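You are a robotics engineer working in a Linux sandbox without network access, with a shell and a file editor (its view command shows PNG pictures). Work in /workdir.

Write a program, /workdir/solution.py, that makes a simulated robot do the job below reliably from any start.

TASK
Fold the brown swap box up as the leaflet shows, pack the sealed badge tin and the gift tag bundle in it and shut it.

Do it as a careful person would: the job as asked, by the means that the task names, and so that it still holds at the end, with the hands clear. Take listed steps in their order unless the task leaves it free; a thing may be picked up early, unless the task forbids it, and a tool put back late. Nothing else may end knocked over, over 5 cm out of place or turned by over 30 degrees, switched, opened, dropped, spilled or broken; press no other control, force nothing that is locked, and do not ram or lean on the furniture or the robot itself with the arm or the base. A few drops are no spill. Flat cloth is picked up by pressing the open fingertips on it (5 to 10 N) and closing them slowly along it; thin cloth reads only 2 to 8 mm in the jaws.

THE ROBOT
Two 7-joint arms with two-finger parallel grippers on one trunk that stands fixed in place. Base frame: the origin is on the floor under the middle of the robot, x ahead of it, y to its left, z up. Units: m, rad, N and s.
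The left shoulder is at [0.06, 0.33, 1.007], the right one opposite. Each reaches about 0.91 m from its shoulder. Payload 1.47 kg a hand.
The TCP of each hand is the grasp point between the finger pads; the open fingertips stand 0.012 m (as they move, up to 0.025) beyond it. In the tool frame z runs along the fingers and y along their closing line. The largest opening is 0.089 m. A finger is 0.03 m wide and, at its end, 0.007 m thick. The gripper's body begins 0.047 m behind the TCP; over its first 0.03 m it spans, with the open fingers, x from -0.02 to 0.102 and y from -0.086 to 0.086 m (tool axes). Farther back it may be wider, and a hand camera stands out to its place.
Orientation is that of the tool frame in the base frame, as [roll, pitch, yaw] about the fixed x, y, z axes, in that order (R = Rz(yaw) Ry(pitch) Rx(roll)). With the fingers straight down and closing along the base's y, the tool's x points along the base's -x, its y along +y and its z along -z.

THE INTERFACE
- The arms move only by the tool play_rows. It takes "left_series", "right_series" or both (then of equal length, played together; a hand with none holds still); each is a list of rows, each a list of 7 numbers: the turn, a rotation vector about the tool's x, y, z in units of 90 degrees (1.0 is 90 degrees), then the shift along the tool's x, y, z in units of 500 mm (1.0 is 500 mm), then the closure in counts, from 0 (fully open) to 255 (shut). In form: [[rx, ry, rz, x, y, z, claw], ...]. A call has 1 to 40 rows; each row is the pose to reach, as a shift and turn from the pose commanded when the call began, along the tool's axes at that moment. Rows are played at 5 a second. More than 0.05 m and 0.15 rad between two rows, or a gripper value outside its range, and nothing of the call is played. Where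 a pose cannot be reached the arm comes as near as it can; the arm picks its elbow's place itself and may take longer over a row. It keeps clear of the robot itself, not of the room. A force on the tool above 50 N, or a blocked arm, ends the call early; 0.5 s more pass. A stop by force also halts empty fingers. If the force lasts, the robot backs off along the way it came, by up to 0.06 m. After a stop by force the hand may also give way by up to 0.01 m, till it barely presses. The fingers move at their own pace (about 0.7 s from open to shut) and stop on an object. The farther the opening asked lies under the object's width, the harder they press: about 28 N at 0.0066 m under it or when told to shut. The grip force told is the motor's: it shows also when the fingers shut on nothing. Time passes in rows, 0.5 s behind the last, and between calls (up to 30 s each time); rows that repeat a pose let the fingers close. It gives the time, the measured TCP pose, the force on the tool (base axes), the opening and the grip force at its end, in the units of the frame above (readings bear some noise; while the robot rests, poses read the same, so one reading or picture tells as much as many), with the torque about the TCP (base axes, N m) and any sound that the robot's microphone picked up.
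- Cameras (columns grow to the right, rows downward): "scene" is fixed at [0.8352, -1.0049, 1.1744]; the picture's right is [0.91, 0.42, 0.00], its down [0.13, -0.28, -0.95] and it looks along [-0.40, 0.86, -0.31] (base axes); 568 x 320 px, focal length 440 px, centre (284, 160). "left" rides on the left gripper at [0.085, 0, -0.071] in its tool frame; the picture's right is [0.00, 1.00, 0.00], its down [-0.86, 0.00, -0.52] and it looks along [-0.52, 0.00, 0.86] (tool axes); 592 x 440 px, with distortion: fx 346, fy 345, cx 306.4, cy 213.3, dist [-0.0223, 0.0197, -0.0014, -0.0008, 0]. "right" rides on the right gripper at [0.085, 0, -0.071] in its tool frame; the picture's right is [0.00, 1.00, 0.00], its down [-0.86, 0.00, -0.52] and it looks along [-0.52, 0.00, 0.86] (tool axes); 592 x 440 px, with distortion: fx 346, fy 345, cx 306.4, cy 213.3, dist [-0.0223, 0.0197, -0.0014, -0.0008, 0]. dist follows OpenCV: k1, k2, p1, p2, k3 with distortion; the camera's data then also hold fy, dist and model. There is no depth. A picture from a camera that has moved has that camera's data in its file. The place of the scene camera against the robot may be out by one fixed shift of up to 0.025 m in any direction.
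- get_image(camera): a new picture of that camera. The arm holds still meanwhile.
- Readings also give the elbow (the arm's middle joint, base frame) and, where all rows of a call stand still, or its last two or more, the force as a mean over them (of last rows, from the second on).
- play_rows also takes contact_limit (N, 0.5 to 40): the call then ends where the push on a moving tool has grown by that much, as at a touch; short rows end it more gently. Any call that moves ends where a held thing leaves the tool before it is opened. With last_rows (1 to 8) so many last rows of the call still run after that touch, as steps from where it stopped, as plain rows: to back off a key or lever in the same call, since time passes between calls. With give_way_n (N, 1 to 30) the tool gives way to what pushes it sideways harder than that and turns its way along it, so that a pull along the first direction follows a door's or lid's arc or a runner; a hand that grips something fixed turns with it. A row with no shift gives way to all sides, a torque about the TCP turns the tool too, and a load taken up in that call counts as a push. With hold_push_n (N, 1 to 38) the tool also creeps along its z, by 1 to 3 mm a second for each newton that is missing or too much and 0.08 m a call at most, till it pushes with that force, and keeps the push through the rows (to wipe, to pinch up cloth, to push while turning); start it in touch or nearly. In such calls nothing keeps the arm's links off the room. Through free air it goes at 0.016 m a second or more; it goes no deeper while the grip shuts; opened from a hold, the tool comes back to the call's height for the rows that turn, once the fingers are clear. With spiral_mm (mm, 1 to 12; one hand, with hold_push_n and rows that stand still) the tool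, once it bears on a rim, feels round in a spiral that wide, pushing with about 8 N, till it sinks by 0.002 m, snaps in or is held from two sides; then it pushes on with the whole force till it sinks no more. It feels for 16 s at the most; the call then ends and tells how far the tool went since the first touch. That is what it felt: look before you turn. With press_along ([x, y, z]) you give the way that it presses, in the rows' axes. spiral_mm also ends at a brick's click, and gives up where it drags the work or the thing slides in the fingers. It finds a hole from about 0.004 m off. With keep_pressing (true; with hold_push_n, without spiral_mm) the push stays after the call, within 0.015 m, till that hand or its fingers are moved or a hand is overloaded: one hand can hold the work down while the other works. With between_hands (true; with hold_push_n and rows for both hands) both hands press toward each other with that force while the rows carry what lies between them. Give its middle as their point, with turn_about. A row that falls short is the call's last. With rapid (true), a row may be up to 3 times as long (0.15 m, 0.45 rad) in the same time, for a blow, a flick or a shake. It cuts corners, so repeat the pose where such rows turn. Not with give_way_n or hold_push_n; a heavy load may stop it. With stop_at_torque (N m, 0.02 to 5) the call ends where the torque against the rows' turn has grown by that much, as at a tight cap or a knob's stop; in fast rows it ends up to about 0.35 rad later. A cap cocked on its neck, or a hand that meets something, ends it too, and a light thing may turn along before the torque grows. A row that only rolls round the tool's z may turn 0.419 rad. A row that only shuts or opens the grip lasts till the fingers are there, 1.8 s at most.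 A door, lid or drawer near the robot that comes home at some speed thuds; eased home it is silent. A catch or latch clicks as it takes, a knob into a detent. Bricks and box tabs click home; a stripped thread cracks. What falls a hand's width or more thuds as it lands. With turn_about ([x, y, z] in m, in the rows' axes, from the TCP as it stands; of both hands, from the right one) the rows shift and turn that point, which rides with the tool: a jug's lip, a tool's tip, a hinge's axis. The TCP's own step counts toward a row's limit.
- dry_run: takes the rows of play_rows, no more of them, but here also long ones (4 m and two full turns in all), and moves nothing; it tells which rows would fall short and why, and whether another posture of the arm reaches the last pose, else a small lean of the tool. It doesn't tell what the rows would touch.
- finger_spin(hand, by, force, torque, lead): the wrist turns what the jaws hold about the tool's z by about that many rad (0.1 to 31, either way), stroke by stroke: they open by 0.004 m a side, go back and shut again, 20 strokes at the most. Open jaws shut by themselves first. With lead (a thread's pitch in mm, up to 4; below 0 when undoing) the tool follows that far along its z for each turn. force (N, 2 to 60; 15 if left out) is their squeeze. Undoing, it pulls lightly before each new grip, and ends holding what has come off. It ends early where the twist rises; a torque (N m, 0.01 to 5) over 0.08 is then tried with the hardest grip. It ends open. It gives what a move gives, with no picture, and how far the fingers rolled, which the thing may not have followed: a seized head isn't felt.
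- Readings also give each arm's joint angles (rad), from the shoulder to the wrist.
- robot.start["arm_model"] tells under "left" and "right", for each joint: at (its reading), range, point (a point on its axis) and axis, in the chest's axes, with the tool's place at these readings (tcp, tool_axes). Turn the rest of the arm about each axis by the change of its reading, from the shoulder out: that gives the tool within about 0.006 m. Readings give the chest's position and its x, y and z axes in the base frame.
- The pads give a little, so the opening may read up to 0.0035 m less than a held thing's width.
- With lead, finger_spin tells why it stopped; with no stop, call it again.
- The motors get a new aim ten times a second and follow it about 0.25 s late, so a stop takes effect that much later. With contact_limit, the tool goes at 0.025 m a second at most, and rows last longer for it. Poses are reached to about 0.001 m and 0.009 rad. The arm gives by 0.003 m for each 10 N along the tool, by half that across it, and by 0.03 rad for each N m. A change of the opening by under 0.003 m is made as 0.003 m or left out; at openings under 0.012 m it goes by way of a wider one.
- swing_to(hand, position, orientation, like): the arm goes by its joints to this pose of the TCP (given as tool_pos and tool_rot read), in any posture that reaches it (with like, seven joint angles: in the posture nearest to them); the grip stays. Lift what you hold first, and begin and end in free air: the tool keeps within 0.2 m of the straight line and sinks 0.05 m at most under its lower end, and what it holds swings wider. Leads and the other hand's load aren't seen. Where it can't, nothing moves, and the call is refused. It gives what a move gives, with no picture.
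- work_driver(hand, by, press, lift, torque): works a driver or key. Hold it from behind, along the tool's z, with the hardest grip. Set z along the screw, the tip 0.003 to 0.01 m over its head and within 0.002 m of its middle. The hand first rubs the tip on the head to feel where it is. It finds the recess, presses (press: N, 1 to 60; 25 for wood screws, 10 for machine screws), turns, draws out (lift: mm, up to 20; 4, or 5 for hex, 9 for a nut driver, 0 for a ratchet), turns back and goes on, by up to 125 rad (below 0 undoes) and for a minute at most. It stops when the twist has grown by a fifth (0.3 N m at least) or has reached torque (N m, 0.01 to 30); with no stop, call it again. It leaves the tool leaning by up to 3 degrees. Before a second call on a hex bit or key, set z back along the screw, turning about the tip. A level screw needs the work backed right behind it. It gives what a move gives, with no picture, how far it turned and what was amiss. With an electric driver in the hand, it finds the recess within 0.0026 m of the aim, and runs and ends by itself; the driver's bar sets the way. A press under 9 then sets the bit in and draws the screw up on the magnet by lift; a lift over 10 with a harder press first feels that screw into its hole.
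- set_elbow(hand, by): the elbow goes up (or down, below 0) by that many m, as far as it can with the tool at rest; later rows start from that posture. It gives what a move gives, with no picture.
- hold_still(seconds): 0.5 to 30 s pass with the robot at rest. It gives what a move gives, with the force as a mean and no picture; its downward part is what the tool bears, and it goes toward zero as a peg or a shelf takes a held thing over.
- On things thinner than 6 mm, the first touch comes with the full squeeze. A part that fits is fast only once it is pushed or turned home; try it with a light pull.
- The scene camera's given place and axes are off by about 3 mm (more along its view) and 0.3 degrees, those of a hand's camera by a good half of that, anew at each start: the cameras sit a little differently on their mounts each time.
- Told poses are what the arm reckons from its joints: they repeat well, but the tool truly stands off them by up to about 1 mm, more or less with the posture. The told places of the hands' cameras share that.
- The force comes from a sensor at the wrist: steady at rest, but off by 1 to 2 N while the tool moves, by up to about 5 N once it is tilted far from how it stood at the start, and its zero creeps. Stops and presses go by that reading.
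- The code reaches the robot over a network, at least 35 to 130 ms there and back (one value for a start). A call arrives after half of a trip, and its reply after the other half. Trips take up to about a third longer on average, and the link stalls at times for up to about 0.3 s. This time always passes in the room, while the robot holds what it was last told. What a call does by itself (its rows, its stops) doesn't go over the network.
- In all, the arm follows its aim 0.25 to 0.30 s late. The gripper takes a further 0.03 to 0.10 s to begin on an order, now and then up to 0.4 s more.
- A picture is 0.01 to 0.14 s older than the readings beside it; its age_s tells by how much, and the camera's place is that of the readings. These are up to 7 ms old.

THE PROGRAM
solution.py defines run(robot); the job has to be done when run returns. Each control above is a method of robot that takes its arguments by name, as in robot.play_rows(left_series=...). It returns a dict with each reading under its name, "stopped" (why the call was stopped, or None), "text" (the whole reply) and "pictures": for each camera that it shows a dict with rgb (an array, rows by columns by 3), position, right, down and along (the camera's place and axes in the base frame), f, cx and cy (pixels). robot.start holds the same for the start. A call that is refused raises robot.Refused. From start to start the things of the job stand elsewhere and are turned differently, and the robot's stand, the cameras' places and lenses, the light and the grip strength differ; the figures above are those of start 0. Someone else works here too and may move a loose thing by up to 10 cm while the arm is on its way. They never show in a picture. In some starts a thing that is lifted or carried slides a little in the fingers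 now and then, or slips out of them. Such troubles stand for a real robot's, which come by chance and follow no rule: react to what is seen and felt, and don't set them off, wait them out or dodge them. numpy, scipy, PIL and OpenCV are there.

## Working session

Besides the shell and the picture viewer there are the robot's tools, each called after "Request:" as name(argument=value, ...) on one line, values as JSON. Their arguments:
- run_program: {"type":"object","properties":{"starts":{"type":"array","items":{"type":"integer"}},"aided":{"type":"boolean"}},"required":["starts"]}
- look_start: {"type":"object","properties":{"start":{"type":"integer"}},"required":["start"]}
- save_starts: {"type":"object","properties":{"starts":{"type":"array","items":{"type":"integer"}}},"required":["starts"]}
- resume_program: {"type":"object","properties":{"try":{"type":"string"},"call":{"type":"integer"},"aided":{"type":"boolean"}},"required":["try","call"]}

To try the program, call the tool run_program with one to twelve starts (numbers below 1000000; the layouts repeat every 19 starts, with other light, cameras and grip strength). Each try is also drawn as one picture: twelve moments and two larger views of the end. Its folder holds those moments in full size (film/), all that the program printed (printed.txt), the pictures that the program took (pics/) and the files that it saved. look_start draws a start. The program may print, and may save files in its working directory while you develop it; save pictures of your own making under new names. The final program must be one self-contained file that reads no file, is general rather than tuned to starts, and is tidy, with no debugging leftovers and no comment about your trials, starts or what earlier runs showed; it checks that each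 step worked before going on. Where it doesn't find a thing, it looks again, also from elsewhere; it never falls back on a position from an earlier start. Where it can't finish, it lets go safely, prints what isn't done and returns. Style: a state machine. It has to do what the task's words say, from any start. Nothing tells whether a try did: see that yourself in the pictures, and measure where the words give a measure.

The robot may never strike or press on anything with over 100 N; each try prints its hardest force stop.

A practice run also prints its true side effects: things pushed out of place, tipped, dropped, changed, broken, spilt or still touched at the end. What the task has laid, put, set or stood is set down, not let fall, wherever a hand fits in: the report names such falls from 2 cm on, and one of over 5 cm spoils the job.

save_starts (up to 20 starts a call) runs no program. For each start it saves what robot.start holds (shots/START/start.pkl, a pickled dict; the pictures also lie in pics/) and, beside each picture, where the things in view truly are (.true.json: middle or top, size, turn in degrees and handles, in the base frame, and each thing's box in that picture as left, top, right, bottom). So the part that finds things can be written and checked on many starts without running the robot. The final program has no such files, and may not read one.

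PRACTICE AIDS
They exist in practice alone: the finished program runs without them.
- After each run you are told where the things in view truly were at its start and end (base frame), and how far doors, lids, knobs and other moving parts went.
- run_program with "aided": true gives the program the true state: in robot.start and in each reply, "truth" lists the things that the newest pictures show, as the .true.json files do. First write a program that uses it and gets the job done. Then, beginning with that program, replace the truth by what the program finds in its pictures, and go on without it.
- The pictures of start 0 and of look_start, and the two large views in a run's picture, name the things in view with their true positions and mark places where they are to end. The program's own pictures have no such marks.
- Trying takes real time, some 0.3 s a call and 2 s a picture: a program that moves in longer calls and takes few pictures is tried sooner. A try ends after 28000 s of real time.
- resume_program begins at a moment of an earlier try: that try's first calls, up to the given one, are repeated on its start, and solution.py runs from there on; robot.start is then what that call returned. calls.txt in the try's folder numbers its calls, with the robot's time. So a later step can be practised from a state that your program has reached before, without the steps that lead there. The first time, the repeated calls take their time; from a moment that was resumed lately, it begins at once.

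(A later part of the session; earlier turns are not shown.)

Request:
run_program(starts=[56,57,58,59,60,61,62,63,64,65], aided=false)

```text
start 56: the program ran to its end; ended at 1369 s after 623 calls; force stops 0; side effects: none; picture: runs/096_start56/film.png
truly, at the start (base frame, m): brown swap box middle [0.536, 0.009, 0.736], turned -31.0 degrees; sealed badge tin middle [0.719, -0.08, 0.743], turned -81.0 degrees; brown swap box inside top [0.537, 0.01, 0.738], turned -31.0 degrees; gift tag bundle middle [0.432, 0.191, 0.743], turned 62.0 degrees; brown swap box left lid wing middle [0.558, 0.221, 0.736], turned to 0.0 degrees (shut 90.0, open 0.0); brown swap box lid flap middle [0.678, 0.249, 0.736], turned to 0.0 degrees (shut 90.0, open 0.0); brown swap box lid middle [0.633, 0.173, 0.736], turned to 0.0 degrees (shut 90.0, open 0.0); box leaflet middle [0.827, 0.301, 0.859], turned -35.0 degrees; brown swap box left back ear middle [0.501, 0.142, 0.736], turned to 0.0 degrees (shut 90.0, open 0.0); brown swap box inner wall middle [0.46, -0.118, 0.736], turned to 0.0 degrees (shut 90.0, open 0.0); brown swap box wall top middle [0.473, -0.097, 0.736], turned to 0.0 degrees (shut 90.0, open 0.0); brown swap box back wall middle [0.586, 0.093, 0.736], turned to -0.0 degrees (shut 90.0, open 0.0); brown swap box right lid wing middle [0.71, 0.131, 0.736], turned to 0.0 degrees (shut 90.0, open 0.0); brown swap box front wall middle [0.486, -0.076, 0.736], turned to -0.0 degrees (shut 90.0, open 0.0); brown swap box right front ear middle [0.569, -0.128, 0.736], turned to -0.0 degrees (shut 90.0, open 0.0); brown swap box left front ear middle [0.4, -0.028, 0.736], turned to -0.0 degrees (shut 90.0, open 0.0)
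truly, at the end (base frame, m): brown swap box middle [0.515, 0.146, 0.736], turned 35.0 degrees; brown swap box inside top [0.514, 0.147, 0.738], turned 35.0 degrees
truly, parts that move: brown swap box left lid wing turns from 90 (shut) to 0 (open) degrees: 0 at the start, -0.1 to 172 on the way, 93.7 at the end; brown swap box lid flap turns from 90 (shut) to 0 (open) degrees: 0 at the start, -1.3 to 97 on the way, 85.7 at the end; brown swap box lid turns from 90 (shut) to 0 (open) degrees: 0 at the start, -0.5 to 94.1 on the way, 94.1 at the end; brown swap box left back ear turns from 90 (shut) to 0 (open) degrees: 0 at the start, -16.8 to 97.6 on the way, 89.4 at the end; brown swap box inner wall turns from 90 (shut) to 0 (open) degrees: 0 at the start, 0 to 109.3 on the way, 91.1 at the end; brown swap box wall top turns from 90 (shut) to 0 (open) degrees: 0 at the start, 0 to 88 on the way, 88 at the end; brown swap box back wall turns from 90 (shut) to 0 (open) degrees: -0 at the start, -1.3 to 90.6 on the way, 88.5 at the end; brown swap box right lid wing turns from 90 (shut) to 0 (open) degrees: 0 at the start, 0 to 172 on the way, 93.4 at the end
The box is folded, packed and shut.

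start 57: the program ran to its end; ended at 1213 s after 577 calls; force stops 0; side effects: none; picture: runs/096_start57/film.png
truly, at the start (base frame, m): brown swap box middle [0.55, -0.074, 0.736], turned -10.0 degrees; sealed badge tin middle [0.772, -0.238, 0.743], turned 100.0 degrees; brown swap box inside top [0.55, -0.073, 0.738], turned -10.0 degrees; gift tag bundle middle [0.59, 0.212, 0.746], turned 131.0 degrees; brown swap box left front ear middle [0.436, -0.156, 0.736], turned to 0.0 degrees (shut 90.0, open 0.0); brown swap box inner wall middle [0.524, -0.22, 0.736], turned to 0.0 degrees (shut 90.0, open 0.0); brown swap box wall top middle [0.528, -0.196, 0.736], turned to 0.0 degrees (shut 90.0, open 0.0); tape measure case middle [0.354, -0.099, 0.771], turned -30.0 degrees; brown swap box front wall middle [0.533, -0.171, 0.736], turned to 0.0 degrees (shut 90.0, open 0.0); brown swap box left side middle [0.453, -0.058, 0.736], turned to 0.0 degrees (shut 90.0, open 0.0); brown swap box right front ear middle [0.629, -0.19, 0.736], turned to -0.0 degrees (shut 90.0, open 0.0); brown swap box right side middle [0.646, -0.091, 0.736], turned to -0.0 degrees (shut 90.0, open 0.0); brown swap box left back ear middle [0.47, 0.039, 0.736], turned to 0.0 degrees (shut 90.0, open 0.0); brown swap box back wall middle [0.566, 0.022, 0.736], turned to 0.0 degrees (shut 90.0, open 0.0); brown swap box right back ear middle [0.663, 0.005, 0.736], turned to 0.0 degrees (shut 90.0, open 0.0); brown swap box left lid wing middle [0.496, 0.132, 0.737], turned to 0.0 degrees (shut 90.0, open 0.0)
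truly, at the end (base frame, m): brown swap box inside top [0.529, -0.125, 0.738], turned 7.0 degrees
truly, parts that move: brown swap box left front ear turns from 90 (shut) to 0 (open) degrees: 0 at the start, -15.7 to 91 on the way, 89.5 at the end; brown swap box inner wall turns from 90 (shut) to 0 (open) degrees: 0 at the start, 0 to 117.3 on the way, 91.9 at the end; brown swap box wall top turns from 90 (shut) to 0 (open) degrees: 0 at the start, -0.6 to 88.1 on the way, 87.1 at the end; brown swap box front wall turns from 90 (shut) to 0 (open) degrees: 0 at the start, -0.1 to 90.7 on the way, 89.3 at the end; brown swap box left side turns from 90 (shut) to 0 (open) degrees: 0 at the start, 0 to 142.5 on the way, 89.1 at the end; brown swap box right front ear turns from 90 (shut) to 0 (open) degrees: -0 at the start, -8.8 to 92.9 on the way, 89.5 at the end; brown swap box right side turns from 90 (shut) to 0 (open) degrees: -0 at the start, -0 to 139.5 on the way, 89.1 at the end; brown swap box left back ear turns from 90 (shut) to 0 (open) degrees: 0 at the start, -15.6 to 98.9 on the way, 89.3 at the end
Trying to pack the tin: stopped in row 5 (right hand): the held thing left the tool; the commanded pose is now the measured one
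The box is folded, packed and shut.

start 58: the program ran to its end; ended at 1419 s after 651 calls; force stops 0; side effects: none; picture: runs/096_start58/film.png
truly, at the start (base frame, m): brown swap box middle [0.546, 0.045, 0.737], turned -35.0 degrees; sealed badge tin middle [0.757, -0.054, 0.743], turned 149.0 degrees; brown swap box inside top [0.547, 0.047, 0.738], turned -35.0 degrees; gift tag bundle middle [0.573, 0.302, 0.746], turned -123.0 degrees; brown swap box inner wall middle [0.461, -0.076, 0.737], turned to 0.0 degrees (shut 90.0, open 0.0); brown swap box wall top middle [0.475, -0.056, 0.737], turned to 0.0 degrees (shut 90.0, open 0.0); brown swap box front wall middle [0.489, -0.035, 0.737], turned to -0.0 degrees (shut 90.0, open 0.0); brown swap box right front ear middle [0.568, -0.093, 0.736], turned to 0.0 degrees (shut 90.0, open 0.0); tape measure case middle [0.319, 0.007, 0.771], turned -30.0 degrees; brown swap box left front ear middle [0.408, 0.019, 0.737], turned to -0.0 degrees (shut 90.0, open 0.0); brown swap box right side middle [0.626, -0.011, 0.736], turned to 0.0 degrees (shut 90.0, open 0.0); brown swap box left back ear middle [0.521, 0.181, 0.737], turned to 0.0 degrees (shut 90.0, open 0.0); brown swap box left side middle [0.465, 0.102, 0.737], turned to -0.0 degrees (shut 90.0, open 0.0); brown swap box left lid wing middle [0.584, 0.255, 0.736], turned to -0.0 degrees (shut 90.0, open 0.0); brown swap box back wall middle [0.602, 0.126, 0.737], turned to 0.0 degrees (shut 90.0, open 0.0); brown swap box right back ear middle [0.682, 0.069, 0.736], turned to 0.0 degrees (shut 90.0, open 0.0)
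truly, at the end (base frame, m): brown swap box middle [0.578, -0.066, 0.736], turned 21.0 degrees; brown swap box inside top [0.577, -0.064, 0.738], turned 21.0 degrees
truly, parts that move: brown swap box inner wall turns from 90 (shut) to 0 (open) degrees: 0 at the start, 0 to 119.6 on the way, 92 at the end; brown swap box wall top turns from 90 (shut) to 0 (open) degrees: 0 at the start, -0.5 to 87.6 on the way, 87 at the end; brown swap box front wall turns from 90 (shut) to 0 (open) degrees: -0 at the start, -0.1 to 90.8 on the way, 89.3 at the end; brown swap box right front ear turns from 90 (shut) to 0 (open) degrees: 0 at the start, -7.4 to 91 on the way, 89.5 at the end; brown swap box left front ear turns from 90 (shut) to 0 (open) degrees: -0 at the start, -21.2 to 91 on the way, 89.5 at the end; brown swap box right side turns from 90 (shut) to 0 (open) degrees: 0 at the start, 0 to 138.7 on the way, 89.3 at the end; brown swap box left back ear turns from 90 (shut) to 0 (open) degrees: 0 at the start, -21.2 to 93.4 on the way, 89.4 at the end; brown swap box left side turns from 90 (shut) to 0 (open) degrees: -0 at the start, -0 to 144.2 on the way, 89.3 at the end
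Trying to roll the inner wall in: stopped (left hand): the held thing left the tool; the commanded pose is now the measured one
The box is folded, packed and shut.

start 59: the program did not end by itself; ended at 739 s after 335 calls; force stops 0; side effects: none; picture: runs/096_start59/film.png
truly, at the start (base frame, m): brown swap box middle [0.6, 0.011, 0.736], turned -30.0 degrees; sealed badge tin middle [0.878, -0.064, 0.743], turned 90.0 degrees; brown swap box inside top [0.601, 0.012, 0.738], turned -30.0 degrees; gift tag bundle middle [0.476, 0.162, 0.743], turned -24.0 degrees; brown swap box inner wall middle [0.526, -0.117, 0.736], turned to 0.0 degrees (shut 90.0, open 0.0); tape measure case middle [0.389, 0.007, 0.771], turned -30.0 degrees; brown swap box wall top middle [0.538, -0.096, 0.736], turned to 0.0 degrees (shut 90.0, open 0.0); brown swap box left front ear middle [0.465, -0.027, 0.736], turned to -0.0 degrees (shut 90.0, open 0.0); brown swap box front wall middle [0.551, -0.074, 0.736], turned to -0.0 degrees (shut 90.0, open 0.0); brown swap box right front ear middle [0.635, -0.125, 0.736], turned to -0.0 degrees (shut 90.0, open 0.0); brown swap box left back ear middle [0.564, 0.144, 0.736], turned to 0.0 degrees (shut 90.0, open 0.0); brown swap box left side middle [0.515, 0.06, 0.736], turned to 0.0 degrees (shut 90.0, open 0.0); brown swap box left lid wing middle [0.62, 0.223, 0.736], turned to 0.0 degrees (shut 90.0, open 0.0); brown swap box right side middle [0.685, -0.038, 0.736], turned to 0.0 degrees (shut 90.0, open 0.0); brown swap box back wall middle [0.649, 0.096, 0.736], turned to -0.0 degrees (shut 90.0, open 0.0); brown swap box lid middle [0.695, 0.177, 0.736], turned to 0.0 degrees (shut 90.0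, open 0.0)
truly, at the end (base frame, m): brown swap box middle [0.541, 0.144, 0.737], turned 1.0 degrees; sealed badge tin middle [0.878, -0.064, 0.743], turned 90.0 degrees; brown swap box inside top [0.541, 0.146, 0.738], turned 1.0 degrees; gift tag bundle middle [0.66, -0.275, 0.743], turned -30.0 degrees; brown swap box left side middle [0.464, 0.143, 0.758], turned to 88.7 degrees (shut 90.0, open 0.0); brown swap box wall top middle [0.542, 0.071, 0.78], turned to 81.9 degrees (shut 90.0, open 0.0); tape measure case middle [0.389, 0.007, 0.771], turned -30.0 degrees; brown swap box left back ear middle [0.487, 0.221, 0.758], turned to 80.8 degrees (shut 90.0, open 0.0); brown swap box inner wall middle [0.542, 0.074, 0.759], turned to 97.0 degrees (shut 90.0, open 0.0); brown swap box front wall middle [0.542, 0.067, 0.758], turned to 89.4 degrees (shut 90.0, open 0.0); brown swap box back wall middle [0.54, 0.242, 0.737], turned to -0.0 degrees (shut 90.0, open 0.0); brown swap box right back ear middle [0.594, 0.224, 0.758], turned to 75.3 degrees (shut 90.0, open 0.0); brown swap box right side middle [0.618, 0.145, 0.758], turned to 88.7 degrees (shut 90.0, open 0.0); brown swap box left lid wing middle [0.45, 0.337, 0.737], turned to 0.1 degrees (shut 90.0, open 0.0); brown swap box lid middle [0.539, 0.335, 0.736], turned to 0.0 degrees (shut 90.0, open 0.0); brown swap box right lid wing middle [0.627, 0.339, 0.737], turned to 0.1 degrees (shut 90.0, open 0.0)
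truly, parts that move: brown swap box inner wall turns from 90 (shut) to 0 (open) degrees: 0 at the start, 0 to 130.7 on the way, 97 at the end; brown swap box wall top turns from 90 (shut) to 0 (open) degrees: 0 at the start, -0.6 to 81.9 on the way, 81.9 at the end; brown swap box left front ear turns from 90 (shut) to 0 (open) degrees: -0 at the start, -15.1 to 90.1 on the way, 89.5 at the end; brown swap box front wall turns from 90 (shut) to 0 (open) degrees: -0 at the start, -0.1 to 90.7 on the way, 89.4 at the end; brown swap box right front ear turns from 90 (shut) to 0 (open) degrees: -0 at the start, -8.5 to 90.1 on the way, 89.5 at the end; brown swap box left back ear turns from 90 (shut) to 0 (open) degrees: 0 at the start, -15.1 to 95.1 on the way, 80.8 at the end; brown swap box left side turns from 90 (shut) to 0 (open) degrees: 0 at the start, 0 to 142.4 on the way, 88.7 at the end; brown swap box left lid wing turns from 90 (shut) to 0 (open) degrees: 0 at the start, 0 to 0.1 on the way, 0.1 at the end

start 60: the program ran to its end; ended at 1296 s after 585 calls; force stops 0; side effects: none; picture: runs/096_start60/film.png
truly, at the start (base frame, m): brown swap box middle [0.555, 0.085, 0.736], turned -27.0 degrees; sealed badge tin middle [0.729, -0.003, 0.743], turned 114.0 degrees; brown swap box inside top [0.556, 0.087, 0.738], turned -27.0 degrees; gift tag bundle middle [0.499, 0.278, 0.745], turned 62.0 degrees; brown swap box inner wall middle [0.487, -0.046, 0.736], turned to -0.0 degrees (shut 90.0, open 0.0); brown swap box left back ear middle [0.514, 0.217, 0.736], turned to -0.0 degrees (shut 90.0, open 0.0); brown swap box wall top middle [0.499, -0.024, 0.736], turned to -0.0 degrees (shut 90.0, open 0.0); brown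 swap box left lid wing middle [0.567, 0.298, 0.736], turned to -0.0 degrees (shut 90.0, open 0.0); brown swap box front wall middle [0.51, -0.002, 0.736], turned to -0.0 degrees (shut 90.0, open 0.0); tape measure case middle [0.354, 0.042, 0.771], turned -30.0 degrees; brown swap box left front ear middle [0.422, 0.042, 0.736], turned to -0.0 degrees (shut 90.0, open 0.0); brown swap box right front ear middle [0.596, -0.049, 0.736], turned to -0.0 degrees (shut 90.0, open 0.0); brown swap box left side middle [0.468, 0.131, 0.736], turned to -0.0 degrees (shut 90.0, open 0.0); brown swap box back wall middle [0.601, 0.173, 0.736], turned to -0.0 degrees (shut 90.0, open 0.0); brown swap box lid middle [0.644, 0.255, 0.736], turned to 0.0 degrees (shut 90.0, open 0.0); brown swap box lid flap middle [0.684, 0.334, 0.736], turned to 0.0 degrees (shut 90.0, open 0.0)
truly, at the end (base frame, m): brown swap box middle [0.562, 0.056, 0.736], turned 29.0 degrees; brown swap box inside top [0.561, 0.058, 0.738], turned 29.0 degrees
truly, parts that move: brown swap box inner wall turns from 90 (shut) to 0 (open) degrees: -0 at the start, -0 to 131.2 on the way, 93.6 at the end; brown swap box left back ear turns from 90 (shut) to 0 (open) degrees: -0 at the start, -14.3 to 94.6 on the way, 89.6 at the end; brown swap box wall top turns from 90 (shut) to 0 (open) degrees: -0 at the start, -0.2 to 87.4 on the way, 85.4 at the end; brown swap box left lid wing turns from 90 (shut) to 0 (open) degrees: -0 at the start, -0 to 165.1 on the way, 91.2 at the end; brown swap box front wall turns from 90 (shut) to 0 (open) degrees: -0 at the start, -0.1 to 90.8 on the way, 89.3 at the end; brown swap box left front ear turns from 90 (shut) to 0 (open) degrees: -0 at the start,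 -14.4 to 90.9 on the way, 89.5 at the end; brown swap box right front ear turns from 90 (shut) to 0 (open) degrees: -0 at the start, -7.5 to 90.9 on the way, 89.5 at the end; brown swap box left side turns from 90 (shut) to 0 (open) degrees: -0 at the start, -0 to 142.1 on the way, 89.3 at the end
The box is folded, packed and shut.

start 61: the program ran to its end; ended at 1517 s after 696 calls; force stops 1, the hardest at 50 N; side effects: none; picture: runs/096_start61/film.png
truly, at the start (base frame, m): brown swap box middle [0.5, -0.249, 0.737], turned 116.0 degrees; sealed badge tin middle [0.473, -0.531, 0.743], turned 149.0 degrees; brown swap box inside top [0.499, -0.25, 0.738], turned 116.0 degrees; gift tag bundle middle [0.523, -0.057, 0.743], turned 17.0 degrees; felt pen middle [0.544, -0.616, 0.86], turned -91.0 degrees; felt pen middle [0.534, -0.668, 0.86], turned -90.0 degrees; felt pen middle [0.596, -0.626, 0.86], turned -90.0 degrees; brown swap box left back ear middle [0.456, -0.38, 0.737], turned to 0.0 degrees (shut 90.0, open 0.0); brown swap box left lid wing middle [0.365, -0.414, 0.737], turned to 0.0 degrees (shut 90.0, open 0.0); black caddy cup middle [0.565, -0.647, 0.827], turned -90.0 degrees; brown swap box right side middle [0.457, -0.161, 0.737], turned to -0.0 degrees (shut 90.0, open 0.0); felt pen middle [0.586, -0.678, 0.86], turned -91.0 degrees; brown swap box right front ear middle [0.547, -0.117, 0.737], turned to -0.0 degrees (shut 90.0, open 0.0); tape measure case middle [0.28, -0.121, 0.771], turned -75.0 degrees; felt pen middle [0.651, -0.645, 0.86], turned -91.0 degrees; brown swap box right back ear middle [0.369, -0.204, 0.737], turned to 0.0 degrees (shut 90.0, open 0.0)
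truly, at the end (base frame, m): brown swap box inside top [0.546, -0.112, 0.738], turned 168.0 degrees; felt pen middle [0.544, -0.616, 0.86], turned -91.0 degrees; felt pen middle [0.534, -0.668, 0.86], turned -90.0 degrees; felt pen middle [0.596, -0.626, 0.86], turned -90.0 degrees; black caddy cup middle [0.565, -0.647, 0.827], turned -90.0 degrees; felt pen middle [0.586, -0.678, 0.86], turned -91.0 degrees; black caddy cup middle [0.536, -0.753, 0.827], turned -90.0 degrees; felt pen middle [0.651, -0.645, 0.86], turned -91.0 degrees; felt pen middle [0.641, -0.697, 0.86], turned -90.0 degrees; turning tool caddy basket middle [0.604, -0.715, 0.804], turned to -0.0 degrees (shut 0.0, open 360.0)
truly, parts that move: brown swap box left back ear turns from 90 (shut) to 0 (open) degrees: 0 at the start, -7.9 to 91.4 on the way, 89.4 at the end; brown swap box left lid wing turns from 90 (shut) to 0 (open) degrees: 0 at the start, 0 to 172 on the way, 95.5 at the end; brown swap box right side turns from 90 (shut) to 0 (open) degrees: -0 at the start, -0 to 144.2 on the way, 89.4 at the end; brown swap box right front ear turns from 90 (shut) to 0 (open) degrees: -0 at the start, -21.2 to 91 on the way, 89.5 at the end; brown swap box right back ear turns from 90 (shut) to 0 (open) degrees: 0 at the start, -21.1 to 94.4 on the way, 89.4 at the end; brown swap box left side turns from 90 (shut) to 0 (open) degrees: -0 at the start, -0 to 139 on the way, 89.4 at the end; brown swap box lid turns from 90 (shut) to 0 (open) degrees: 0 at the start, -0.4 to 94.4 on the way, 94.4 at the end; brown swap box back wall turns from 90 (shut) to 0 (open) degrees: 0 at the start, -1.2 to 90.6 on the way, 87.7 at the end
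Trying to roll the inner wall in: stopped in row 3 (right hand): the force on the tool passed its limit at 50 N (the readings are from after the stop); the commanded pose is now the measured one
The box is folded, packed and shut.

start 62: the program ran to its end; ended at 1398 s after 622 calls; force stops 0; side effects: none; picture: runs/096_start62/film.png
truly, at the start (base frame, m): brown swap box middle [0.606, 0.158, 0.736], turned -22.0 degrees; sealed badge tin middle [0.838, -0.064, 0.743], turned 157.0 degrees; brown swap box inside top [0.606, 0.16, 0.738], turned -22.0 degrees; gift tag bundle middle [0.639, 0.344, 0.746], turned 30.0 degrees; brown swap box left back ear middle [0.55, 0.285, 0.737], turned to 0.0 degrees (shut 90.0, open 0.0); brown swap box left lid wing middle [0.595, 0.371, 0.736], turned to 0.0 degrees (shut 90.0, open 0.0); brown swap box left side middle [0.514, 0.194, 0.736], turned to 0.0 degrees (shut 90.0, open 0.0); brown swap box back wall middle [0.642, 0.249, 0.736], turned to -0.0 degrees (shut 90.0, open 0.0); brown swap box lid middle [0.676, 0.336, 0.736], turned to 0.0 degrees (shut 90.0, open 0.0); tape measure case middle [0.389, 0.077, 0.771], turned -30.0 degrees; brown swap box left front ear middle [0.478, 0.101, 0.736], turned to 0.0 degrees (shut 90.0, open 0.0); brown swap box lid flap middle [0.708, 0.418, 0.736], turned to 0.0 degrees (shut 90.0, open 0.0); brown swap box front wall middle [0.569, 0.067, 0.736], turned to -0.0 degrees (shut 90.0, open 0.0); brown swap box right back ear middle [0.733, 0.213, 0.736], turned to 0.0 degrees (shut 90.0, open 0.0); brown swap box wall top middle [0.56, 0.043, 0.736], turned to -0.0 degrees (shut 90.0, open 0.0); brown swap box right lid wing middle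 [0.759, 0.306, 0.736], turned to 0.0 degrees (shut 90.0, open 0.0)
truly, at the end (base frame, m): brown swap box middle [0.575, 0.071, 0.736], turned 28.0 degrees; brown swap box inside top [0.575, 0.073, 0.738], turned 28.0 degrees
truly, parts that move: brown swap box left back ear turns from 90 (shut) to 0 (open) degrees: 0 at the start, -15.4 to 95.9 on the way, 89.4 at the end; brown swap box left lid wing turns from 90 (shut) to 0 (open) degrees: 0 at the start, 0 to 172 on the way, 95 at the end; brown swap box left side turns from 90 (shut) to 0 (open) degrees: 0 at the start, 0 to 142.6 on the way, 89.2 at the end; brown swap box back wall turns from 90 (shut) to 0 (open) degrees: -0 at the start, -1.4 to 90.6 on the way, 88.5 at the end; brown swap box lid turns from 90 (shut) to 0 (open) degrees: 0 at the start, -0.4 to 92.9 on the way, 92.9 at the end; brown swap box left front ear turns from 90 (shut) to 0 (open) degrees: 0 at the start, -15.5 to 90.9 on the way, 89.5 at the end; brown swap box lid flap turns from 90 (shut) to 0 (open) degrees: 0 at the start, -1.2 to 98.4 on the way, 86.9 at the end; brown swap box front wall turns from 90 (shut) to 0 (open) degrees: -0 at the start, -0.1 to 90.7 on the way, 89.3 at the end
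The box is folded, packed and shut.

start 63: the program ran to its end; ended at 1305 s after 592 calls; force stops 0; side effects: none; picture: runs/096_start63/film.png
truly, at the start (base frame, m): brown swap box middle [0.553, -0.165, 0.737], turned -148.0 degrees; sealed badge tin middle [0.821, -0.133, 0.743], turned -95.0 degrees; brown swap box inside top [0.554, -0.166, 0.738], turned -148.0 degrees; gift tag bundle middle [0.563, 0.134, 0.743], turned 98.0 degrees; brown swap box inner wall middle [0.475, -0.039, 0.737], turned to 0.0 degrees (shut 90.0, open 0.0); tape measure case middle [0.354, -0.099, 0.771], turned -30.0 degrees; brown swap box right side middle [0.47, -0.216, 0.737], turned to -0.0 degrees (shut 90.0, open 0.0); brown swap box wall top middle [0.488, -0.06, 0.737], turned to -0.0 degrees (shut 90.0, open 0.0); brown swap box left front ear middle [0.584, -0.028, 0.737], turned to -0.0 degrees (shut 90.0, open 0.0); brown swap box right front ear middle [0.417, -0.131, 0.737], turned to -0.0 degrees (shut 90.0, open 0.0); brown swap box right back ear middle [0.521, -0.299, 0.737], turned to 0.0 degrees (shut 90.0, open 0.0); brown swap box front wall middle [0.501, -0.081, 0.737], turned to -0.2 degrees (shut 90.0, open 0.0); brown swap box right lid wing middle [0.58, -0.376, 0.737], turned to 0.0 degrees (shut 90.0, open 0.0); brown swap box back wall middle [0.605, -0.248, 0.737], turned to 0.0 degrees (shut 90.0, open 0.0); box leaflet middle [0.809, 0.23, 0.859], turned -38.0 degrees; brown swap box left side middle [0.637, -0.113, 0.737], turned to -0.0 degrees (shut 90.0, open 0.0)
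truly, at the end (base frame, m): brown swap box inside top [0.611, -0.097, 0.738], turned 168.0 degrees
truly, parts that move: brown swap box inner wall turns from 90 (shut) to 0 (open) degrees: 0 at the start, 0 to 133.2 on the way, 94.4 at the end; brown swap box right side turns from 90 (shut) to 0 (open) degrees: -0 at the start, -0 to 141.8 on the way, 89.4 at the end; brown swap box wall top turns from 90 (shut) to 0 (open) degrees: -0 at the start, -0.1 to 86.2 on the way, 84.6 at the end; brown swap box left front ear turns from 90 (shut) to 0 (open) degrees: -0 at the start, -7.8 to 90.9 on the way, 89.5 at the end; brown swap box right front ear turns from 90 (shut) to 0 (open) degrees: -0 at the start, -13.8 to 90.9 on the way, 89.5 at the end; brown swap box right back ear turns from 90 (shut) to 0 (open) degrees: 0 at the start, -13.8 to 98.9 on the way, 89.4 at the end; brown swap box front wall turns from 90 (shut) to 0 (open) degrees: -0.2 at the start, -0.2 to 90.7 on the way, 89.3 at the end; brown swap box right lid wing turns from 90 (shut) to 0 (open) degrees: 0 at the start, -0.4 to 172 on the way, 95.7 at the end
The box is folded, packed and shut.

start 64: the program ran to its end; ended at 1370 s after 612 calls; force stops 0; side effects: none; picture: runs/096_start64/film.png
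truly, at the start (base frame, m): brown swap box middle [0.599, -0.119, 0.737], turned -32.0 degrees; sealed badge tin middle [0.828, -0.063, 0.743], turned -57.0 degrees; brown swap box inside top [0.6, -0.117, 0.738], turned -32.0 degrees; gift tag bundle middle [0.621, 0.287, 0.743], turned -26.0 degrees; brown swap box left front ear middle [0.463, -0.151, 0.737], turned to -0.0 degrees (shut 90.0, open 0.0); brown swap box inner wall middle [0.52, -0.243, 0.737], turned to 0.0 degrees (shut 90.0, open 0.0); brown swap box wall top middle [0.533, -0.223, 0.737], turned to -0.0 degrees (shut 90.0, open 0.0); brown swap box front wall middle [0.547, -0.202, 0.737], turned to -0.2 degrees (shut 90.0, open 0.0); brown swap box left side middle [0.516, -0.066, 0.737], turned to -0.0 degrees (shut 90.0, open 0.0); tape measure case middle [0.319, 0.007, 0.771], turned -30.0 degrees; brown swap box right front ear middle [0.628, -0.256, 0.737], turned to -0.0 degrees (shut 90.0, open 0.0); brown swap box right side middle [0.682, -0.171, 0.737], turned to -0.0 degrees (shut 90.0, open 0.0); brown swap box left back ear middle [0.569, 0.016, 0.737], turned to 0.0 degrees (shut 90.0, open 0.0); brown swap box back wall middle [0.652, -0.036, 0.737], turned to 0.0 degrees (shut 90.0, open 0.0)
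truly, at the end (base frame, m): brown swap box middle [0.575, -0.052, 0.736], turned 14.0 degrees; brown swap box inside top [0.574, -0.051, 0.738], turned 14.0 degrees
truly, parts that move: brown swap box left front ear turns from 90 (shut) to 0 (open) degrees: -0 at the start, -19.1 to 90.9 on the way, 89.5 at the end; brown swap box inner wall turns from 90 (shut) to 0 (open) degrees: 0 at the start, 0 to 126.4 on the way, 94.4 at the end; brown swap box wall top turns from 90 (shut) to 0 (open) degrees: -0 at the start, -0.6 to 86.4 on the way, 84.6 at the end; brown swap box front wall turns from 90 (shut) to 0 (open) degrees: -0.2 at the start, -0.2 to 90.7 on the way, 89.3 at the end; brown swap box left side turns from 90 (shut) to 0 (open) degrees: -0 at the start, -0 to 143.3 on the way, 89.1 at the end; brown swap box right front ear turns from 90 (shut) to 0 (open) degrees: -0 at the start, -7.1 to 90.9 on the way, 89.5 at the end; brown swap box right side turns from 90 (shut) to 0 (open) degrees: -0 at the start, -0 to 138.5 on the way, 89.1 at the end; brown swap box left back ear turns from 90 (shut) to 0 (open) degrees: 0 at the start, -19.1 to 91.8 on the way, 89.3 at the end
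The box is folded, packed and shut.

start 65: the program ran to its end; ended at 1371 s after 629 calls; force stops 0; side effects: none; picture: runs/096_start65/film.png
truly, at the start (base frame, m): brown swap box middle [0.525, 0.1, 0.736], turned -39.0 degrees; sealed badge tin middle [0.788, -0.113, 0.743], turned 87.0 degrees; brown swap box inside top [0.526, 0.102, 0.738], turned -39.0 degrees; gift tag bundle middle [0.622, 0.253, 0.746], turned -51.0 degrees; brown swap box left back ear middle [0.51, 0.238, 0.737], turned to 0.0 degrees (shut 90.0, open 0.0); brown swap box left side middle [0.449, 0.162, 0.736], turned to 0.0 degrees (shut 90.0, open 0.0); brown swap box left lid wing middle [0.578, 0.307, 0.736], turned to 0.0 degrees (shut 90.0, open 0.0); brown swap box back wall middle [0.587, 0.177, 0.736], turned to -0.0 degrees (shut 90.0, open 0.0); brown swap box lid middle [0.645, 0.249, 0.736], turned to 0.0 degrees (shut 90.0, open 0.0); brown swap box left front ear middle [0.386, 0.084, 0.736], turned to 0.0 degrees (shut 90.0, open 0.0); brown swap box lid flap middle [0.701, 0.318, 0.736], turned to 0.0 degrees (shut 90.0, open 0.0); brown swap box front wall middle [0.463, 0.024, 0.736], turned to -0.0 degrees (shut 90.0, open 0.0); brown swap box right back ear middle [0.662, 0.115, 0.736], turned to 0.0 degrees (shut 90.0, open 0.0); brown swap box wall top middle [0.447, 0.005, 0.736], turned to 0.0 degrees (shut 90.0, open 0.0); brown swap box right lid wing middle [0.716, 0.196, 0.736], turned to 0.0 degrees (shut 90.0, open 0.0); tape measure case middle [0.319, 0.007, 0.771], turned -30.0 degrees
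truly, at the end (base frame, m): brown swap box middle [0.575, 0.085, 0.736], turned 21.0 degrees; brown swap box inside top [0.575, 0.086, 0.738], turned 21.0 degrees
truly, parts that move: brown swap box left back ear turns from 90 (shut) to 0 (open) degrees: 0 at the start, -14.5 to 95.5 on the way, 89.4 at the end; brown swap box left side turns from 90 (shut) to 0 (open) degrees: 0 at the start, 0 to 142.1 on the way, 89.2 at the end; brown swap box left lid wing turns from 90 (shut) to 0 (open) degrees: 0 at the start, -0.2 to 172 on the way, 93.6 at the end; brown swap box back wall turns from 90 (shut) to 0 (open) degrees: -0 at the start, -1.6 to 90.6 on the way, 88.4 at the end; brown swap box lid turns from 90 (shut) to 0 (open) degrees: 0 at the start, -0.7 to 93.1 on the way, 93.1 at the end; brown swap box left front ear turns from 90 (shut) to 0 (open) degrees: 0 at the start, -14.6 to 90.9 on the way, 89.5 at the end; brown swap box lid flap turns from 90 (shut) to 0 (open) degrees: 0 at the start, -1.3 to 98.9 on the way, 86.7 at the end; brown swap box front wall turns from 90 (shut) to 0 (open) degrees: -0 at the start, -0.1 to 90.7 on the way, 89.3 at the end
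The box is folded, packed and shut.
```

```bash
cd /workdir/runs/096_start59; ls -la . | head -30; cat printed.txt | tail -30; tail -15 calls.txt | cut -c1-300; ls pics | tail -5
```

```text
total 1668
drwxr-xr-x   4 agent agent    4096 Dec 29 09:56 .
drwxr-xr-x 169 agent agent    4096 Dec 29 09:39 ..
-rw-r--r--   1 agent agent    7138 Jan  1  1970 calls.txt
drwxr-xr-x   2 agent agent    4096 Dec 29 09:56 film
-rw-r--r--   1 agent agent 1572589 Jan  1  1970 film.png
drwxr-xr-x   2 agent agent    4096 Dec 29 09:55 pics
-rw-r--r--   1 agent agent       0 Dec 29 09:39 printed.txt
-rw-r--r--   1 agent agent  106557 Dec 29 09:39 solution.py
321 715.4 s play_rows
322 716.6 s play_rows
323 717.7 s play_rows
324 718.7 s play_rows
325 719.7 s play_rows
326 721.1 s play_rows
327 724.0 s swing_to
328 725.3 s play_rows
329 726.6 s play_rows
330 729.9 s swing_to
331 731.3 s play_rows
332 731.4 s get_image
333 735.3 s swing_to
334 739.3 s swing_to
335 739.4 s get_image
353_right.png
378_left.json
378_left.png
381_right.json
381_right.png
```

View /workdir/runs/096_start59/film.png

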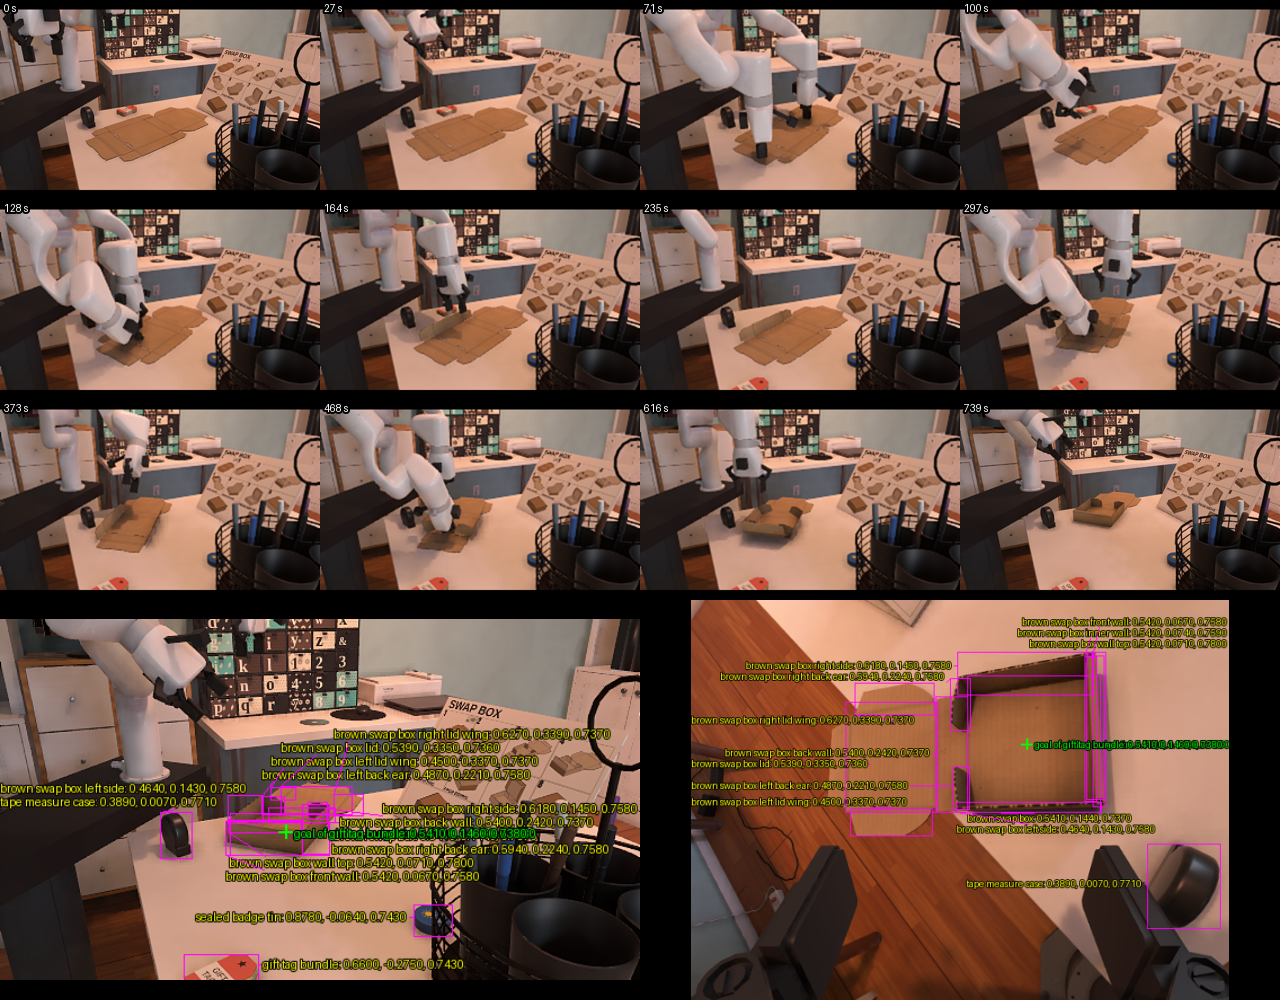

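```bash
free -m; nproc; cat /sys/fs/cgroup/memory.max /sys/fs/cgroup/memory.peak /sys/fs/cgroup/memory.events 2>&1; dmesg 2>&1 | tail -5; ps aux --sort=-rss | head -8 | cut -c1-200; cd /workdir/runs; for d in 096_*; do echo $d $(stat -c '%y' $d/pics | cut -c12-19) $(stat -c '%y' $d/film | cut -c12-19) $(ls -t --time-style=full-iso -l $d/pics | sed -n 2p | awk '{print $7}'); done; ls -l --time-style=full-iso 096_start59/pics | tail -8; df -h /workdir /tmp
```

```text
               total        used        free      shared  buff/cache   available
Mem:            3984         341        3573          13         297        3643
Swap:              0           0           0
2
cat: /sys/fs/cgroup/memory.max: No such file or directory
cat: /sys/fs/cgroup/memory.peak: No such file or directory
cat: /sys/fs/cgroup/memory.events: No such file or directory
bash: line 38: dmesg: command not found
USER       PID %CPU %MEM    VSZ   RSS TTY      STAT START   TIME COMMAND
root         1  0.5  0.3  65272 13040 ?        S<Ll 07:38   0:54 /process_api --firecracker-init --addr 0.0.0.0:2024 --max-ws-buffer-size 32768 --block-local-connections --log-vsock-port 5002 --contro
agent     3199  0.0  0.1   7112  4224 ?        R    10:11   0:00 ps aux --sort=-rss
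agent     3201  0.0  0.0   7696  3448 ?        S    10:11   0:00 cut -c1-200
agent     3200  0.0  0.0   7696  3340 ?        S    10:11   0:00 head -8
agent     1623  0.0  0.0   5772  3152 ?        Ss   07:39   0:00 bash /dev/fd/3
agent     3191  0.0  0.0   5772  2932 ?        S    10:11   0:00 bash /dev/fd/3
096_start56 10:06:48 10:07:22 00:00:00.000000000
096_start57 10:04:14 10:04:49 00:00:00.000000000
096_start58 10:08:08 10:08:41 00:00:00.000000000
096_start59 09:55:44 09:56:31 00:00:00.000000000
096_start60 10:06:09 10:06:33 00:00:00.000000000
096_start61 10:09:57 10:10:37 00:00:00.000000000
096_start62 10:07:36 10:08:10 00:00:00.000000000
096_start63 10:05:59 10:06:27 00:00:00.000000000
096_start64 10:07:12 10:07:45 00:00:00.000000000
096_start65 10:07:55 10:08:27 00:00:00.000000000
-rw-r--r-- 1 agent agent    278 1970-01-01 00:00:00.000000000 +0000 341_right.json
-rw-r--r-- 1 agent agent 364779 1970-01-01 00:00:00.000000000 +0000 341_right.png
-rw-r--r-- 1 agent agent    280 1970-01-01 00:00:00.000000000 +0000 353_right.json
-rw-r--r-- 1 agent agent 360792 1970-01-01 00:00:00.000000000 +0000 353_right.png
-rw-r--r-- 1 agent agent    280 1970-01-01 00:00:00.000000000 +0000 378_left.json
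-rw-r--r-- 1 agent agent 396944 1970-01-01 00:00:00.000000000 +0000 378_left.png
-rw-r--r-- 1 agent agent    279 1970-01-01 00:00:00.000000000 +0000 381_right.json
-rw-r--r-- 1 agent agent 366842 1970-01-01 00:00:00.000000000 +0000 381_right.png
Filesystem      Size  Used Avail Use% Mounted on
/dev/vda        252G  2.7G   79G   4% /
/dev/vda        252G  2.7G   79G   4% /
```

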